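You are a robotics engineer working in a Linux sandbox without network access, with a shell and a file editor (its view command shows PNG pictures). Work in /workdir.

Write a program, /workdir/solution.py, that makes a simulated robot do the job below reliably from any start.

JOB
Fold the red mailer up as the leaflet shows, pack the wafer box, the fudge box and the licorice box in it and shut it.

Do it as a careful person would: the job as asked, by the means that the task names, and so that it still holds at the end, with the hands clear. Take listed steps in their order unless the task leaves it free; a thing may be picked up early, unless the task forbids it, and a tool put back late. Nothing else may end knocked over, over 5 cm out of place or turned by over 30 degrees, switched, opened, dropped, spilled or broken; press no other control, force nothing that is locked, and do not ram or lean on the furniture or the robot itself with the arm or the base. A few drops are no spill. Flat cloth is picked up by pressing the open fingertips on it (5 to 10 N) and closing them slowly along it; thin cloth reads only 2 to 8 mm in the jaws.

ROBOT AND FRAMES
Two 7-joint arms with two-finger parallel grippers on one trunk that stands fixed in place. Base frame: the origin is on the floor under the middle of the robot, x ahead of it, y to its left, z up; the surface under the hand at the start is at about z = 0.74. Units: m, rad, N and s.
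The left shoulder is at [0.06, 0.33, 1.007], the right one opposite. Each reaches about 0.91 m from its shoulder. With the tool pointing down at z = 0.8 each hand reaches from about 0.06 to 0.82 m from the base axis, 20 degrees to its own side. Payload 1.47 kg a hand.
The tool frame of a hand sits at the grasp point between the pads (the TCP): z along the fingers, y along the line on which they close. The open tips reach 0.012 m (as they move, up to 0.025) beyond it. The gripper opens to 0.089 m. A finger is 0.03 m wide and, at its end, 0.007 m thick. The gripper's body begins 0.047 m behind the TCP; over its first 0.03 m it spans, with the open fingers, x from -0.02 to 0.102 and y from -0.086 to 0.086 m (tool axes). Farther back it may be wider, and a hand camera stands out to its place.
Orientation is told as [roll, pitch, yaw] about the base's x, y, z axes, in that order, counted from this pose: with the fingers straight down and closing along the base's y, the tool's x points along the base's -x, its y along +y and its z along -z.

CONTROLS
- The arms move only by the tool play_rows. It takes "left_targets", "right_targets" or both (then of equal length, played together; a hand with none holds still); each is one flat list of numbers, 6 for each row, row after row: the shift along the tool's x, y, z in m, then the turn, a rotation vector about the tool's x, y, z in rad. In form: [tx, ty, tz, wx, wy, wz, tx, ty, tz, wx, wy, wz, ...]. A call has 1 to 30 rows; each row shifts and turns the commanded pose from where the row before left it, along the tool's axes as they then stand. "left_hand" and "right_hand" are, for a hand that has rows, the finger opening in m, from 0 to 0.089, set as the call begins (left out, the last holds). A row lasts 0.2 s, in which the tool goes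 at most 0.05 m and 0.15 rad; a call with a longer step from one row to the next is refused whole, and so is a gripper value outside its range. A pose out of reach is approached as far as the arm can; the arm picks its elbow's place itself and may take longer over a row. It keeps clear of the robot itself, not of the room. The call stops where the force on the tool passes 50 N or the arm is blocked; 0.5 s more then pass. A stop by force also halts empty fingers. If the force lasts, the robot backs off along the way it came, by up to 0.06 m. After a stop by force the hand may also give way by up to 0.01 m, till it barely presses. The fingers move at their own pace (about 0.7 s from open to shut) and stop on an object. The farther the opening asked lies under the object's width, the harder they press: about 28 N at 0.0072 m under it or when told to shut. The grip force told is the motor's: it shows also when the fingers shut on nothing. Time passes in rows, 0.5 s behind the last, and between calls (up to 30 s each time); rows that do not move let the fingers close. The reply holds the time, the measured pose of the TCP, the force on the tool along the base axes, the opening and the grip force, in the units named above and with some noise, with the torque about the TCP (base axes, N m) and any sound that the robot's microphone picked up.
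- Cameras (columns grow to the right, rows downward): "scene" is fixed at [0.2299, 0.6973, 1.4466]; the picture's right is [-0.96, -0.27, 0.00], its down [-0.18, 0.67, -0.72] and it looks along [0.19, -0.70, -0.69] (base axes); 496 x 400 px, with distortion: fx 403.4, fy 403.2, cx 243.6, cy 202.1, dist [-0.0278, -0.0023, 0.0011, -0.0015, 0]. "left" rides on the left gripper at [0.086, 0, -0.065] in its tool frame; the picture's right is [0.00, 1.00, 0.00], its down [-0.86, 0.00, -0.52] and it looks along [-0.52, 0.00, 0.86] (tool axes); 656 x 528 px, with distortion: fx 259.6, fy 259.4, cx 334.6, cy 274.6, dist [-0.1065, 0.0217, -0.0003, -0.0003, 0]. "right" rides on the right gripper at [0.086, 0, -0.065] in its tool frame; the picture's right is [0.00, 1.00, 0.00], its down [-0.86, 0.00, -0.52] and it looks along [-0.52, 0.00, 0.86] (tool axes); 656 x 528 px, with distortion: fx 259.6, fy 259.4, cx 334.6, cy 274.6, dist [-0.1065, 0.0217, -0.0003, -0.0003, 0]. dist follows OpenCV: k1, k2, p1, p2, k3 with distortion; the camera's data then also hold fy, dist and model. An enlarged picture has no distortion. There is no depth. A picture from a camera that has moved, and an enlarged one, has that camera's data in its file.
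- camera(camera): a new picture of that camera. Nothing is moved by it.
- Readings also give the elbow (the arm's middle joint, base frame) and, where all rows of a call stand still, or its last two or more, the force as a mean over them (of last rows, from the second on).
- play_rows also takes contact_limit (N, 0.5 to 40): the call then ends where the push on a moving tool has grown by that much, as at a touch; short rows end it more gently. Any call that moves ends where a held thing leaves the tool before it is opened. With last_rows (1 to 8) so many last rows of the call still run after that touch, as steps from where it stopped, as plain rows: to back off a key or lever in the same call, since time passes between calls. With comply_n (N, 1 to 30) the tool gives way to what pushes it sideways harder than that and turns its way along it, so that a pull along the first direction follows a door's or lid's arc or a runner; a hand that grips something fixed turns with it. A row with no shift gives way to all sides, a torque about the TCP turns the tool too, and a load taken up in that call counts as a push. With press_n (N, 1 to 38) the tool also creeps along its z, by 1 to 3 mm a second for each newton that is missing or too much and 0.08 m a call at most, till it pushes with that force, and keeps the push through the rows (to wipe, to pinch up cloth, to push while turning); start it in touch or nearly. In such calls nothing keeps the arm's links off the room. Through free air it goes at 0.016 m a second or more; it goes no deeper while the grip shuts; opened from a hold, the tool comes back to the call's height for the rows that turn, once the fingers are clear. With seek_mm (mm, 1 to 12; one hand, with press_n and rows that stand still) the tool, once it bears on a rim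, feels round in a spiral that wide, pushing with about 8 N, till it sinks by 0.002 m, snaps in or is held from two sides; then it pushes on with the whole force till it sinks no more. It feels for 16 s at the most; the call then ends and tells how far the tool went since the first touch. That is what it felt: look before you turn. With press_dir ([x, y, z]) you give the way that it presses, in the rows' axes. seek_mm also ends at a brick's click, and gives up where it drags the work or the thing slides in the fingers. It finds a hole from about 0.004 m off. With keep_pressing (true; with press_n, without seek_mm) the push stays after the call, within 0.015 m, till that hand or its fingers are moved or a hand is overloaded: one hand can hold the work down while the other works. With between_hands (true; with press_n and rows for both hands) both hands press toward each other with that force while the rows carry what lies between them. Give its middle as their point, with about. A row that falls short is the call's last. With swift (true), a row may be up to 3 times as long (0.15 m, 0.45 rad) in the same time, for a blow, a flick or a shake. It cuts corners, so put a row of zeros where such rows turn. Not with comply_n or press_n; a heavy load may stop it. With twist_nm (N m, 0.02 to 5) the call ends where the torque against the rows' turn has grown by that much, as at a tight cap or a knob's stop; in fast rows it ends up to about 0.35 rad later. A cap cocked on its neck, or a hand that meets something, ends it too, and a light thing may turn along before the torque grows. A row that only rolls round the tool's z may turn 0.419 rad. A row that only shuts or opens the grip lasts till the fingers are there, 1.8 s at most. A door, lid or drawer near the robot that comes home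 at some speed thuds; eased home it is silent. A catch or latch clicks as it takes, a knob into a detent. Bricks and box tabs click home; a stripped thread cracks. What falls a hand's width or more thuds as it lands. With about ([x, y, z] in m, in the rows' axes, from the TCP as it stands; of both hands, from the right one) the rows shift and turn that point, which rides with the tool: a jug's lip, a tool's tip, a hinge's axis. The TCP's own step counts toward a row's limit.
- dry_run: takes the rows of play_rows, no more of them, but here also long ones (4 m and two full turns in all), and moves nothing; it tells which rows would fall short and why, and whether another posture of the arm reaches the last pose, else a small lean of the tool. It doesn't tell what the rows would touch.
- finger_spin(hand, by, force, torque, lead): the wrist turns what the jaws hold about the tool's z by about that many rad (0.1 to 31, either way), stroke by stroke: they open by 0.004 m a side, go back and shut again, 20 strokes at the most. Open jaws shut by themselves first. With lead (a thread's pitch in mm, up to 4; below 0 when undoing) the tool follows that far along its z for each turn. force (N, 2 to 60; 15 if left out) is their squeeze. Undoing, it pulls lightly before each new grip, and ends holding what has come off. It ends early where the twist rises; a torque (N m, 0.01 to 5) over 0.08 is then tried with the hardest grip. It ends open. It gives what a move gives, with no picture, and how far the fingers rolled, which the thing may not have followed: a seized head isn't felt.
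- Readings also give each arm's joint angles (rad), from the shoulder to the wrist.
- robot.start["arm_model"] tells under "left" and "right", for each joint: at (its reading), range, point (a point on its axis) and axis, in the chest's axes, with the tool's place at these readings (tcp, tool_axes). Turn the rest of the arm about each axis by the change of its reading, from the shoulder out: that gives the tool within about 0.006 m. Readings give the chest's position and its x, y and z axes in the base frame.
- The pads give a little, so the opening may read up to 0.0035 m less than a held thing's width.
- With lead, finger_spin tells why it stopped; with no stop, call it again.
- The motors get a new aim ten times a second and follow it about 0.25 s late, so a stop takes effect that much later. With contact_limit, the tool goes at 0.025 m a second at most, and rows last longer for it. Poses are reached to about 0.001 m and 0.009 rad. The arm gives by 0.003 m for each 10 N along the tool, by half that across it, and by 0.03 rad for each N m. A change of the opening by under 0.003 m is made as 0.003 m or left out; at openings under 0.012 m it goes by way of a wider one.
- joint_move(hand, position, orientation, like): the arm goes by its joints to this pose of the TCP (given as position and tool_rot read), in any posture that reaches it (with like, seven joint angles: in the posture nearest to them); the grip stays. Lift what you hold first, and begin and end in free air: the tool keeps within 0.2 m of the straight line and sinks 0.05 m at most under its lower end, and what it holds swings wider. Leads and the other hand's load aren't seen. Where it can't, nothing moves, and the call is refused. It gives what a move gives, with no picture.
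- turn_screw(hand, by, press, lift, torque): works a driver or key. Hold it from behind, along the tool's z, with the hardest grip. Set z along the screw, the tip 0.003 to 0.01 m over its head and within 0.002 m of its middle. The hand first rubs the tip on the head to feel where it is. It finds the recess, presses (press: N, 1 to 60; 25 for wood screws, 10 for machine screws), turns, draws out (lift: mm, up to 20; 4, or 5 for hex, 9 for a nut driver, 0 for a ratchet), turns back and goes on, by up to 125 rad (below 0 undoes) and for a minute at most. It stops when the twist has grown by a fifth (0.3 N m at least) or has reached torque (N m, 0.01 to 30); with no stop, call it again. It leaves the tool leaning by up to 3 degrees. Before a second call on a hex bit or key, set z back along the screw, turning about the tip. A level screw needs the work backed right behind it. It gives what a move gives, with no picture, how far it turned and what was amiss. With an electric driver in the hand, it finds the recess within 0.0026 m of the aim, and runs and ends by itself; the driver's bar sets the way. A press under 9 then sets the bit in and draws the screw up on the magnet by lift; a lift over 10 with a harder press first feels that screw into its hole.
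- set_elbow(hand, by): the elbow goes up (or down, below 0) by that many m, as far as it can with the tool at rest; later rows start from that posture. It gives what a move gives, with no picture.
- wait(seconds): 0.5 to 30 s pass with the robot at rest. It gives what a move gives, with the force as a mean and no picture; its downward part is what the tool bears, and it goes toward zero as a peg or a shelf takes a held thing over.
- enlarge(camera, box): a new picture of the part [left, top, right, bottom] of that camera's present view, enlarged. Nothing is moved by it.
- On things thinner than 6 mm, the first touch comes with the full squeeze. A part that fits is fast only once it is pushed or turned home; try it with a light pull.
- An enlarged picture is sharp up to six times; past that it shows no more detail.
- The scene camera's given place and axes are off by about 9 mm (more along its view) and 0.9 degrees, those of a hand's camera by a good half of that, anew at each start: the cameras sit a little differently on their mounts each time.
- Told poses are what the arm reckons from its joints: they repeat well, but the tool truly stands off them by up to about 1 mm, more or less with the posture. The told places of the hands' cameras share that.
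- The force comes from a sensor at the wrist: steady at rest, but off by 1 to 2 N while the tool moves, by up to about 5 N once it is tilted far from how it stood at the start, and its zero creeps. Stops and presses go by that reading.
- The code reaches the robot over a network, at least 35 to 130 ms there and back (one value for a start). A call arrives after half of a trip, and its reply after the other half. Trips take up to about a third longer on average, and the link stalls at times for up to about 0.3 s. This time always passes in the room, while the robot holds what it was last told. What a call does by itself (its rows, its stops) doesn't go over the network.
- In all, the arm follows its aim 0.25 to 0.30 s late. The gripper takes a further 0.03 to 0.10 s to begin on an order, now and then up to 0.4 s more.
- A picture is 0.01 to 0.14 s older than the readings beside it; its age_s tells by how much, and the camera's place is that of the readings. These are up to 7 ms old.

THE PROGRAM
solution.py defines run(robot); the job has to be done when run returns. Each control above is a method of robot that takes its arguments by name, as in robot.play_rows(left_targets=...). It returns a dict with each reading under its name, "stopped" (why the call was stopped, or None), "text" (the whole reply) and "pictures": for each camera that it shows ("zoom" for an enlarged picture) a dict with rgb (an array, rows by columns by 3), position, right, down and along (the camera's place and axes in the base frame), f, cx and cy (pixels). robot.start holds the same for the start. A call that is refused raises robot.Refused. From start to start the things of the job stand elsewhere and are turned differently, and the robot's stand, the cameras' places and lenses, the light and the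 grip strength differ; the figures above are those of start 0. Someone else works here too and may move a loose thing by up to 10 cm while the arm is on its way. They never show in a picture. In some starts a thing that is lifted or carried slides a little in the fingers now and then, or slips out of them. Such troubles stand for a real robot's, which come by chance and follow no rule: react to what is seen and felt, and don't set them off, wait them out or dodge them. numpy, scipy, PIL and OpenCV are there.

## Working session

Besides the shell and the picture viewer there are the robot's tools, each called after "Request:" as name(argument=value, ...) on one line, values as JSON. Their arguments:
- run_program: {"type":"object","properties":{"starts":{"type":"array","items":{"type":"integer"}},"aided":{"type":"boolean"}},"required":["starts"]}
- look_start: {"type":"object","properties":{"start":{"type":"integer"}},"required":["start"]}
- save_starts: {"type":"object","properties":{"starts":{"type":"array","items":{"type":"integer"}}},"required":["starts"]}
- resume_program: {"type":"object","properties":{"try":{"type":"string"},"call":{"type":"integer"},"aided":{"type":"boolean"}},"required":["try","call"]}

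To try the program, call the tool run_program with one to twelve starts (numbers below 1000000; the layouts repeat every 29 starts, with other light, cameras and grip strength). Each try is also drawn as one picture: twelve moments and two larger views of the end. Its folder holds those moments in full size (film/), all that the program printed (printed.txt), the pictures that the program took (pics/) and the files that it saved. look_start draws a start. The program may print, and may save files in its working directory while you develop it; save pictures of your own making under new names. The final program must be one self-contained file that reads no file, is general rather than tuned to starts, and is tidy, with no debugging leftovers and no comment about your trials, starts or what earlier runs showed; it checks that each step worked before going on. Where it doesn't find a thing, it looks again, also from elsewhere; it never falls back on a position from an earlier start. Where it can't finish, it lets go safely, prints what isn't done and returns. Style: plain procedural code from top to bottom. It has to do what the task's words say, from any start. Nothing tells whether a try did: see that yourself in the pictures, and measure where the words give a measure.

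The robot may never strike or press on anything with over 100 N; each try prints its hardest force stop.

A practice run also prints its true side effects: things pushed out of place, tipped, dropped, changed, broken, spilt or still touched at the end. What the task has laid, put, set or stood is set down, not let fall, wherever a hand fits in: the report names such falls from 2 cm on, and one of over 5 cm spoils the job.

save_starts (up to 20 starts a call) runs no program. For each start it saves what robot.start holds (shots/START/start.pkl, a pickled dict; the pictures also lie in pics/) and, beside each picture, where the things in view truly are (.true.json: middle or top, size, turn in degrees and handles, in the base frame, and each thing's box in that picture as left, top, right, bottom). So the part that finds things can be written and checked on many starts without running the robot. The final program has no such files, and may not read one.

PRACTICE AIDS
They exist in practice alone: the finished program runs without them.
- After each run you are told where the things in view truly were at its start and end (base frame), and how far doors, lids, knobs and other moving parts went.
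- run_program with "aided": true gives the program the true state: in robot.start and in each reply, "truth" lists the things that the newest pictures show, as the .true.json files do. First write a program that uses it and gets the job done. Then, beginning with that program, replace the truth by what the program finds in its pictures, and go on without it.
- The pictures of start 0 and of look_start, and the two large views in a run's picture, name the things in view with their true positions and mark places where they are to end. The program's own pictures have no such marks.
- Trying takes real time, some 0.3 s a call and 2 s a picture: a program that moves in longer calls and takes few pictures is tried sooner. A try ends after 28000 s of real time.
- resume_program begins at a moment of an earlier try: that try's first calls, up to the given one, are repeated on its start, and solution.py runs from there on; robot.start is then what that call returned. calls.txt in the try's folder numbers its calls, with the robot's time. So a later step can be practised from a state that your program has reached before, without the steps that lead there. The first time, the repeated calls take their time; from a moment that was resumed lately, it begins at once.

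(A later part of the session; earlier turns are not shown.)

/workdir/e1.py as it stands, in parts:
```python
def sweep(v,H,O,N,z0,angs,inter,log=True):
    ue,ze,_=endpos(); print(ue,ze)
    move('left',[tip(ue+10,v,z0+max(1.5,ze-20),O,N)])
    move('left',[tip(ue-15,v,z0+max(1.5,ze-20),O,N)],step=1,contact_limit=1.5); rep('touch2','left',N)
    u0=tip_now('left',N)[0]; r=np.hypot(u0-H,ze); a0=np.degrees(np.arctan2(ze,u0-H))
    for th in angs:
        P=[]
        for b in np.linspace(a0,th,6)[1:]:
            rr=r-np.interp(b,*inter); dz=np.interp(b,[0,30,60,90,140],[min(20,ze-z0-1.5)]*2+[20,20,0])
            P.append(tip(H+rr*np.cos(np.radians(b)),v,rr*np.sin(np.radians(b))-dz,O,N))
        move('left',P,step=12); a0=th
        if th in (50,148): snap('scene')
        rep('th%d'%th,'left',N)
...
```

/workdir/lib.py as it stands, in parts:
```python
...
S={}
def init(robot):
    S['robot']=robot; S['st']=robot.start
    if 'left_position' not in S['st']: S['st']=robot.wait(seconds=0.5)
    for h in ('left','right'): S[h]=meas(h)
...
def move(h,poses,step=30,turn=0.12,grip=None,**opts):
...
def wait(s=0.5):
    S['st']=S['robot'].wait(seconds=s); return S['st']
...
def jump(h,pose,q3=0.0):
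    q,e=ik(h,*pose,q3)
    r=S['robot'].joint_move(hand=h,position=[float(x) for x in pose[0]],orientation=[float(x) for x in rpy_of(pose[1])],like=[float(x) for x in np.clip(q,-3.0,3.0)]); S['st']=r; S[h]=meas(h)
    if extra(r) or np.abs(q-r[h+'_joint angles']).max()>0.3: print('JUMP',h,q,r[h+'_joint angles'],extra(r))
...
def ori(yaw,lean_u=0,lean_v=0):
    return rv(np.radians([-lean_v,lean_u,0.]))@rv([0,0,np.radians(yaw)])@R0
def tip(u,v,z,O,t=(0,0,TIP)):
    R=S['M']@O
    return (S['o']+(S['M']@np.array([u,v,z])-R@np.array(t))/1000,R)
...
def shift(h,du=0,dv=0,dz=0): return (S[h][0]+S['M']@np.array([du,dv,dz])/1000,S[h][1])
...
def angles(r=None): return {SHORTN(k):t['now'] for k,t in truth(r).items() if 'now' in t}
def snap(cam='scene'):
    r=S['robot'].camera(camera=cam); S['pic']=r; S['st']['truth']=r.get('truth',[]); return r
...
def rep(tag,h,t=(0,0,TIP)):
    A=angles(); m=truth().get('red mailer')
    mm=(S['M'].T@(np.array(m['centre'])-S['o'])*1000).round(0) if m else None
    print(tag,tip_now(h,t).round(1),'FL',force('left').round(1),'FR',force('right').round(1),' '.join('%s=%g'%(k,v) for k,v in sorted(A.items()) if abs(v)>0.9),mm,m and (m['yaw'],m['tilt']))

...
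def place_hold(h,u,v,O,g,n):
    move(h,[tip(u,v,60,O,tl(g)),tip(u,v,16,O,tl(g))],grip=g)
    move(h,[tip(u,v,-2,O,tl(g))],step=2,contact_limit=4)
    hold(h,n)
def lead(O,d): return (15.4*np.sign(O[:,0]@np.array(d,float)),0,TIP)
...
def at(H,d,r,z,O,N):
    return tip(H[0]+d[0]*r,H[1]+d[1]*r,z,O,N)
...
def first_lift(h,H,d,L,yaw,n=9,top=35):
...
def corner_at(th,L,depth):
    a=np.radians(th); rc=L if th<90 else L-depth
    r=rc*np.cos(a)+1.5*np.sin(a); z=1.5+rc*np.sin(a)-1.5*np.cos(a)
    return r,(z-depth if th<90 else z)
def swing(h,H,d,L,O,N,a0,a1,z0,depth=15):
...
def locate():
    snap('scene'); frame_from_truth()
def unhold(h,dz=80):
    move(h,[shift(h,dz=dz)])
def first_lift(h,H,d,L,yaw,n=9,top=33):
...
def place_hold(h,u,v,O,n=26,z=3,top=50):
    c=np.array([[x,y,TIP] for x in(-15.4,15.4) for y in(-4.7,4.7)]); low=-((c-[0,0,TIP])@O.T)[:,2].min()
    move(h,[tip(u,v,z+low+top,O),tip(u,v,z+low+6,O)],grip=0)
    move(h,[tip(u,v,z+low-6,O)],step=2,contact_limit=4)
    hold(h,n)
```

Request:
resume_program(try="017_start4", call=8, aided=true)

```text
start 4: the program ran to its end; ended at 48 s after 14 calls; force stops 0; side effects: treat box is still touched; picture: runs/044_start4/film.png
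truly, at the start (base frame, m): red mailer middle [0.41, 0.077, 0.741], turned -91.0 degrees; wafer box middle [0.384, -0.244, 0.758], turned 83.0 degrees; red mailer inside top [0.414, 0.077, 0.743], turned -91.0 degrees; fudge box middle [0.469, -0.247, 0.759], turned 88.0 degrees; licorice box middle [0.554, -0.25, 0.758], turned 93.0 degrees; red mailer back wall middle [0.493, 0.075, 0.741], turned to -0.0 degrees (shut 90.0, open 0.0); treat board middle [0.469, -0.247, 0.744], turned 88.0 degrees; red mailer left back ear middle [0.495, 0.187, 0.741], turned to 0.0 degrees (shut 90.0, open 0.0); red mailer left outer wall middle [0.413, 0.202, 0.741], turned to -0.0 degrees (shut 90.0, open 0.0); red mailer lid middle [0.575, 0.073, 0.741], turned to -0.0 degrees (shut 90.0, open 0.0); red mailer front wall middle [0.328, 0.079, 0.741], turned to 0.0 degrees (shut 90.0, open 0.0); red mailer right back ear middle [0.489, -0.038, 0.741], turned to 0.0 degrees (shut 90.0, open 0.0); red mailer right outer wall middle [0.407, -0.048, 0.741], turned to -0.0 degrees (shut 90.0, open 0.0); red mailer left wall top middle [0.414, 0.237, 0.741], turned to -0.0 degrees (shut 90.0, open 0.0); red mailer left lid wing middle [0.577, 0.178, 0.741], turned to 0.0 degrees (shut 90.0, open 0.0); red mailer left front ear middle [0.331, 0.191, 0.741], turned to -0.0 degrees (shut 90.0, open 0.0)
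truly, at the end (base frame, m): red mailer middle [0.443, 0.14, 0.741], turned -96.0 degrees; wafer box middle [0.384, -0.244, 0.758], turned 83.0 degrees; red mailer inside top [0.447, 0.139, 0.743], turned -96.0 degrees; licorice box middle [0.554, -0.25, 0.758], turned 93.0 degrees; red mailer back wall middle [0.525, 0.132, 0.742], turned to 0.0 degrees (shut 90.0, open 0.0); red mailer front wall middle [0.36, 0.148, 0.742], turned to 1.2 degrees (shut 90.0, open 0.0); red mailer right outer wall middle [0.431, 0.015, 0.742], turned to 0.0 degrees (shut 90.0, open 0.0); red mailer right back ear middle [0.513, 0.02, 0.742], turned to 0.1 degrees (shut 90.0, open 0.0); red mailer right front ear middle [0.351, 0.036, 0.742], turned to 0.0 degrees (shut 90.0, open 0.0); red mailer right wall top middle [0.427, -0.019, 0.742], turned to -0.0 degrees (shut 90.0, open 0.0); red mailer left front ear middle [0.372, 0.26, 0.742], turned to 0.0 degrees (shut 90.0, open 0.0); red mailer lid middle [0.606, 0.124, 0.742], turned to -0.0 degrees (shut 90.0, open 0.0); red mailer left outer wall middle [0.455, 0.264, 0.742], turned to 0.1 degrees (shut 90.0, open 0.0); red mailer left back ear middle [0.535, 0.244, 0.742], turned to 0.1 degrees (shut 90.0, open 0.0); red mailer right inner wall middle [0.424, -0.053, 0.742], turned to -0.0 degrees (shut 90.0, open 0.0); red mailer right lid wing middle [0.596, 0.019, 0.742], turned to 0.0 degrees (shut 90.0, open 0.0)
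truly, parts that move: red mailer back wall turns from 90 (shut) to 0 (open) degrees: -0 at the start, -0 to -0 on the way, 0 at the end; red mailer left back ear turns from 90 (shut) to 0 (open) degrees: 0 at the start, 0 to 0.1 on the way, 0.1 at the end; red mailer left outer wall turns from 90 (shut) to 0 (open) degrees: -0 at the start, -0 to 0.1 on the way, 0.1 at the end; red mailer lid turns from 90 (shut) to 0 (open) degrees: -0 at the start, -0 to -0 on the way, -0 at the end; red mailer front wall turns from 90 (shut) to 0 (open) degrees: 0 at the start, 0 to 1.2 on the way, 1.2 at the end; red mailer right back ear turns from 90 (shut) to 0 (open) degrees: 0 at the start, 0 to 0.1 on the way, 0.1 at the end; red mailer right outer wall turns from 90 (shut) to 0 (open) degrees: -0 at the start, -0 to -0 on the way, 0 at the end; red mailer left wall top turns from 90 (shut) to 0 (open) degrees: -0 at the start, -0 to -0 on the way, 0 at the end
frame [0.433 0.141 0.74 ] -2.8
frame [0.434 0.142 0.74 ] -2.7
r0 64.0 z0 0.4 z1 0.1 z2 0.5 [-0.5  0.3  0.2] lifted [-61.1  22.7  39.2] FL [-0.3  0.3  0. ] FR [ 3.7 -2.8 28.2] front=1.2 [ 9. -2.  1.] (-96.0, 0)
released [-130.6   22.3   38.8] FL [-0.3  0.5  0.1] FR [ 3.5 -3.5 29.1] front=1.2 [ 9. -2.  1.] (-96.0, 0)
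```

```bash
cd /workdir && head -c 1800 runs/044*/printed.txt
```

```text
frame [0.433 0.141 0.74 ] -2.8
frame [0.434 0.142 0.74 ] -2.7
r0 64.0 z0 0.4 z1 0.1 z2 0.5 [-0.5  0.3  0.2] lifted [-61.1  22.7  39.2] FL [-0.3  0.3  0. ] FR [ 3.7 -2.8 28.2] front=1.2 [ 9. -2.  1.] (-96.0, 0)
released [-130.6   22.3   38.8] FL [-0.3  0.5  0.1] FR [ 3.5 -3.5 29.1] front=1.2 [ 9. -2.  1.] (-96.0, 0)
```

```bash
cd /workdir
python3 - <<'E'
s=open('/workdir/e1.py').read()
a=s.index('def run'); 
s=s[:a].replace("if th in (50,148): snap('scene')","if th in (148,): snap('scene')").replace("    for th in angs:","    back=[]\n    for th in angs:").replace("a0=th\n","a0=th; back=P[::-1]+back\n")+'''    return back
def run(robot):
    init(robot); locate()
    O=ori(0,-1,0); N=lead(O,(-1,0,0)); jump('left',tip(100,100,200,O,N))
    Oh=ori(0,0,-35); jump('right',tip(-72,-120,120,Oh))
    place_hold('right',-75,-20,Oh); move('left',[tip(270,0,100,O,N)],grip=0); locate()
    z0,O,N,ok=first_lift('left',(114.6,-10),(1,0),155.6,0,n=12,top=40,rows=24)
    if not ok: return
    snap('left')
    back=sweep(-10,-51.5,O,N,z0,(8,15,25,35,45,54),([0,8,15,30,45],[2,5,9,13,14]))
    move('left',back[:-10]); move('left',[shift('left',du=25),tip(285,0,150,O,N),tip(200,150,150,O,N)]); snap('scene'); rep('released','left',N)
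    unhold('right',60); move('right',[shift('right',dv=-100,dz=40)])
    Oh=ori(180,10,-35); jump('right',tip(10,-100,120,Oh))
    place_hold('right',15,-25,Oh,26)
    O=ori(180,1,0); N=lead(O,(1,0,0)); jump('left',tip(-130,80,120,O,N)); locate()
    if angles()['front']<5: return
    H=np.array((-51.5,45)); d=(-1,0)
    swing('left',H,d,63,O,N,angles()['front'],90,z0)
    P=[]
    for b in np.linspace(90,140,10)[1:]:
        Ob=ori(180,-(b-90)*0.5,0); P.append(at(H,d,*corner_at(b,63,15),Ob,N))
    move('left',P); rep('front',"left",N); wait(15)
    move('left',P[::-1]+[at(H,d,25,52,O,N),at(H,d,30,120,O,N),tip(-80,200,140,O,N)]); rep('front rest',"left",N); print(S['st']['left_joint angles'])
    O=ori(0,-1,0); N=lead(O,(-1,0,0))
    jump('left',tip(150,200,150,O,N)); move('left',[tip(285,0,100,O,N)],grip=0); locate()
    sweep(-10,51.5,O,N,z0,(8,15,30,50,70),([0,15,30,45],[2,5,7,7]))
    move('left',[shift('left',du=30),shift('left',du=100,dz=30)]); rep('released','left',N)
    unhold('right',60); Oh=ori(180,0,-30)
    move('right',[tip(0,-190,80,Oh)]); place_hold('right',0,-190,Oh,26); locate()
    sweep(-30,51.5,O,N,z0,(50,70,90,115,135,148),([0,45,90,140],[2,4,4,25]))
    wait(15); print(S['st']['left_joint angles'])
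    move('left',[shift('left',dz=60),shift('left',du=100,dz=150)]); snap('scene'); rep('released','left',N)
'''
open('/workdir/e1.py','w').write(s)
E
cat lib.py e1.py > solution.py
```

```text
(no output)
```

Request:
resume_program(try="017_start4", call=8, aided=true)

```text
start 4: the program crashed; ended at 76 s after 28 calls; force stops 0; side effects: none; picture: runs/045_start4/film.png
truly, at the start (base frame, m): red mailer middle [0.41, 0.077, 0.741], turned -91.0 degrees; wafer box middle [0.384, -0.244, 0.758], turned 83.0 degrees; red mailer inside top [0.414, 0.077, 0.743], turned -91.0 degrees; fudge box middle [0.469, -0.247, 0.759], turned 88.0 degrees; licorice box middle [0.554, -0.25, 0.758], turned 93.0 degrees; red mailer back wall middle [0.493, 0.075, 0.741], turned to -0.0 degrees (shut 90.0, open 0.0); treat board middle [0.469, -0.247, 0.744], turned 88.0 degrees; red mailer left back ear middle [0.495, 0.187, 0.741], turned to 0.0 degrees (shut 90.0, open 0.0); red mailer left outer wall middle [0.413, 0.202, 0.741], turned to -0.0 degrees (shut 90.0, open 0.0); red mailer lid middle [0.575, 0.073, 0.741], turned to -0.0 degrees (shut 90.0, open 0.0); red mailer front wall middle [0.328, 0.079, 0.741], turned to 0.0 degrees (shut 90.0, open 0.0); red mailer right back ear middle [0.489, -0.038, 0.741], turned to 0.0 degrees (shut 90.0, open 0.0); red mailer right outer wall middle [0.407, -0.048, 0.741], turned to -0.0 degrees (shut 90.0, open 0.0); red mailer left wall top middle [0.414, 0.237, 0.741], turned to -0.0 degrees (shut 90.0, open 0.0); red mailer left lid wing middle [0.577, 0.178, 0.741], turned to 0.0 degrees (shut 90.0, open 0.0); red mailer left front ear middle [0.331, 0.191, 0.741], turned to -0.0 degrees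 (shut 90.0, open 0.0)
truly, at the end (base frame, m): red mailer middle [0.431, 0.137, 0.744], turned -92.0 degrees; red mailer inside top [0.435, 0.137, 0.745], turned -92.0 degrees; red mailer front wall middle [0.349, 0.14, 0.752], turned to 6.3 degrees (shut 90.0, open 0.0); red mailer right front ear middle [0.346, 0.028, 0.752], turned to 0.1 degrees (shut 90.0, open 0.0); red mailer right outer wall middle [0.426, 0.013, 0.744], turned to 0.6 degrees (shut 90.0, open 0.0); red mailer left front ear middle [0.354, 0.253, 0.752], turned to 0.0 degrees (shut 90.0, open 0.0); red mailer right wall top middle [0.425, -0.022, 0.745], turned to -0.0 degrees (shut 90.0, open 0.0); red mailer back wall middle [0.514, 0.135, 0.741], turned to 2.9 degrees (shut 90.0, open 0.0); red mailer left lid wing middle [0.598, 0.237, 0.75], turned to -0.0 degrees (shut 90.0, open 0.0); red mailer left outer wall middle [0.435, 0.262, 0.744], turned to 0.6 degrees (shut 90.0, open 0.0); red mailer right inner wall middle [0.424, -0.056, 0.745], turned to -0.0 degrees (shut 90.0, open 0.0); red mailer right back ear middle [0.508, 0.022, 0.742], turned to 0.0 degrees (shut 90.0, open 0.0); red mailer tuck flap middle [0.671, 0.129, 0.765], turned to 1.3 degrees (shut 90.0, open 0.0); red mailer left wall top middle [0.436, 0.297, 0.745], turned to -0.0 degrees (shut 90.0, open 0.0); red mailer left back ear middle [0.516, 0.247, 0.742], turned to 0.0 degrees (shut 90.0, open 0.0); red mailer lid middle [0.594, 0.132, 0.75], turned to 10.2 degrees (shut 90.0, open 0.0)
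truly, parts that move: red mailer back wall turns from 90 (shut) to 0 (open) degrees: -0 at the start, -1.1 to 18.2 on the way, 2.9 at the end; red mailer left back ear turns from 90 (shut) to 0 (open) degrees: 0 at the start, 0 to 0 on the way, 0 at the end; red mailer left outer wall turns from 90 (shut) to 0 (open) degrees: -0 at the start, -0 to 1 on the way, 0.6 at the end; red mailer lid turns from 90 (shut) to 0 (open) degrees: -0 at the start, -0 to 27.7 on the way, 10.2 at the end; red mailer front wall turns from 90 (shut) to 0 (open) degrees: 0 at the start, 0 to 26.3 on the way, 6.3 at the end; red mailer right back ear turns from 90 (shut) to 0 (open) degrees: 0 at the start, 0 to 0 on the way, 0 at the end; red mailer right outer wall turns from 90 (shut) to 0 (open) degrees: -0 at the start, -0 to 4.1 on the way, 0.6 at the end; red mailer left wall top turns from 90 (shut) to 0 (open) degrees: -0 at the start, -0 to -0 on the way, -0 at the end
frame [0.433 0.141 0.74 ] -2.8
frame [0.433 0.141 0.74 ] -2.8
r0 156.3 z0 0.1 z1 1.2 z2 0.2 [0.8 0.4 1.3] lifted [238.8  -8.2 102.1] FL [5.5 0.9 2.6] FR [-1.2 -2.5 28.9] back=7.3 lid=26.6 tuckflap=8.4 [-0.  1.  1.] (-92.0, 0)
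released [282.9 -11.6  97. ] FL [0.1 0.1 0.3] FR [-1.8 -2.7 29.7] back=-1.1 lid=5 [-0.  1.  2.] (-92.0, 0)
269.8002927424327 11.258987662648218
touch2 [270.1  -9.6   1.6] FL [1.  0.2 0.4] FR [-1.5 -2.5 29.3] back=-1.1 lid=5.4 [-0.  1.  2.] (-92.0, 0)
th8 [264.4  -9.8  34.5] FL [3.4 0.8 0.7] FR [-1.3 -2.3 29. ] back=1.7 lid=14.4 tuckflap=1.1 [-0.  1.  2.] (-92.0, 0)
th15 [252.3  -9.8  71.4] FL [3.1 1.4 0.7] FR [-1.4 -2.  28.8] back=6.5 lid=19.6 tuckflap=3 [-0.  1.  2.] (-92.0, 1)
th25 [230.1 -11.1 120.9] FL [1.6 1.5 0.2] FR [-1.4 -2.2 28.7] Router=1.3 back=10.5 front=6.6 lid=22.4 tuckflap=3.7 [-0.  1.  7.] (-92.0, 7)
th35 [201.6 -12.2 165. ] FL [ 1.5 -0.9  0.2] FR [-1.4 -2.5 29. ] Router=2.4 back=13.2 front=13.6 lid=23.9 tuckflap=4.1 [-2.  1. 14.] (-92.0, 14)
th45 [166.5 -11.8 201.7] FL [1.5 0.6 0.2] FR [-1.3 -1.8 28.7] Router=3.4 back=15.5 front=20 lid=26.4 tuckflap=4.7 [-3.  1. 19.] (-92.0, 20)
th54 [129.9 -12.1 230.4] FL [ 1.  -0.3 -0.2] FR [-1.5 -2.5 29.1] Router=4.1 back=18.2 front=26.3 lid=27.7 tuckflap=4.7 [-5.  1. 24.] (-92.0, 26)
released [199.5 148.3 149.9] FL [-0.3  0.4  0.5] FR [-1.4 -2.1 28.5] Louter=1 Router=1 back=3.9 front=4.7 tuckflap=1.4 [-0.  1.  6.] (-92.0, 5)
Traceback (most recent call last):
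  File "solution.py", line 246, in run
    unhold('right',60); move('right',[shift('right',dv=-100,dz=40)])
    ~~~~~~^^^^^^^^^^^^
  File "solution.py", line 160, in unhold
    move(h,[shift(h,dz=dz)])
    ~~~~^^^^^^^^^^^^^^^^^^^^
  File "solution.py", line 39, in move
    elif np.linalg.norm(meas(h)[0]-S[h][0])>0.015 or 'out of reach' in r['text']: raise RuntimeError('SHORT %s %s %s'%(h,(meas(h)[0]-S[h][0])*1000,r[h+'_joint angles']))
                                                                                  ^^^^^^^^^^^^^^^^^^^^^^^^^^^^^^^^^^^^^^^^^^^^^^^^^^^^^^^^^^^^^^^^^^^^^^^^^^^^^^^^^^^^^^^
RuntimeError: SHORT right [ -2.8  -3.5 -17.6] [0.796, 0.305, 0.19, 2.274, 1.429, 0.26, 2.794]
```

```bash
cd /workdir && head -c 2200 runs/045*/printed.txt
```

```text
frame [0.433 0.141 0.74 ] -2.8
frame [0.433 0.141 0.74 ] -2.8
r0 156.3 z0 0.1 z1 1.2 z2 0.2 [0.8 0.4 1.3] lifted [238.8  -8.2 102.1] FL [5.5 0.9 2.6] FR [-1.2 -2.5 28.9] back=7.3 lid=26.6 tuckflap=8.4 [-0.  1.  1.] (-92.0, 0)
released [282.9 -11.6  97. ] FL [0.1 0.1 0.3] FR [-1.8 -2.7 29.7] back=-1.1 lid=5 [-0.  1.  2.] (-92.0, 0)
269.8002927424327 11.258987662648218
touch2 [270.1  -9.6   1.6] FL [1.  0.2 0.4] FR [-1.5 -2.5 29.3] back=-1.1 lid=5.4 [-0.  1.  2.] (-92.0, 0)
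th8 [264.4  -9.8  34.5] FL [3.4 0.8 0.7] FR [-1.3 -2.3 29. ] back=1.7 lid=14.4 tuckflap=1.1 [-0.  1.  2.] (-92.0, 0)
th15 [252.3  -9.8  71.4] FL [3.1 1.4 0.7] FR [-1.4 -2.  28.8] back=6.5 lid=19.6 tuckflap=3 [-0.  1.  2.] (-92.0, 1)
th25 [230.1 -11.1 120.9] FL [1.6 1.5 0.2] FR [-1.4 -2.2 28.7] Router=1.3 back=10.5 front=6.6 lid=22.4 tuckflap=3.7 [-0.  1.  7.] (-92.0, 7)
th35 [201.6 -12.2 165. ] FL [ 1.5 -0.9  0.2] FR [-1.4 -2.5 29. ] Router=2.4 back=13.2 front=13.6 lid=23.9 tuckflap=4.1 [-2.  1. 14.] (-92.0, 14)
th45 [166.5 -11.8 201.7] FL [1.5 0.6 0.2] FR [-1.3 -1.8 28.7] Router=3.4 back=15.5 front=20 lid=26.4 tuckflap=4.7 [-3.  1. 19.] (-92.0, 20)
th54 [129.9 -12.1 230.4] FL [ 1.  -0.3 -0.2] FR [-1.5 -2.5 29.1] Router=4.1 back=18.2 front=26.3 lid=27.7 tuckflap=4.7 [-5.  1. 24.] (-92.0, 26)
released [199.5 148.3 149.9] FL [-0.3  0.4  0.5] FR [-1.4 -2.1 28.5] Louter=1 Router=1 back=3.9 front=4.7 tuckflap=1.4 [-0.  1.  6.] (-92.0, 5)
Traceback (most recent call last):
  File "solution.py", line 246, in run
    unhold('right',60); move('right',[shift('right',dv=-100,dz=40)])
    ~~~~~~^^^^^^^^^^^^
  File "solution.py", line 160, in unhold
    move(h,[shift(h,dz=dz)])
    ~~~~^^^^^^^^^^^^^^^^^^^^
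  File "solution.py", line 39, in move
    elif np.linalg.norm(meas(h)[0]-S[h][0])>0.015 or 'out of reach' in r['text']: raise RuntimeError('SHORT %s %s %s'%(h,(meas(h)[0]-S[h][0])*1000,r[h+'_joint angles']))
                                                                                  ^^
```

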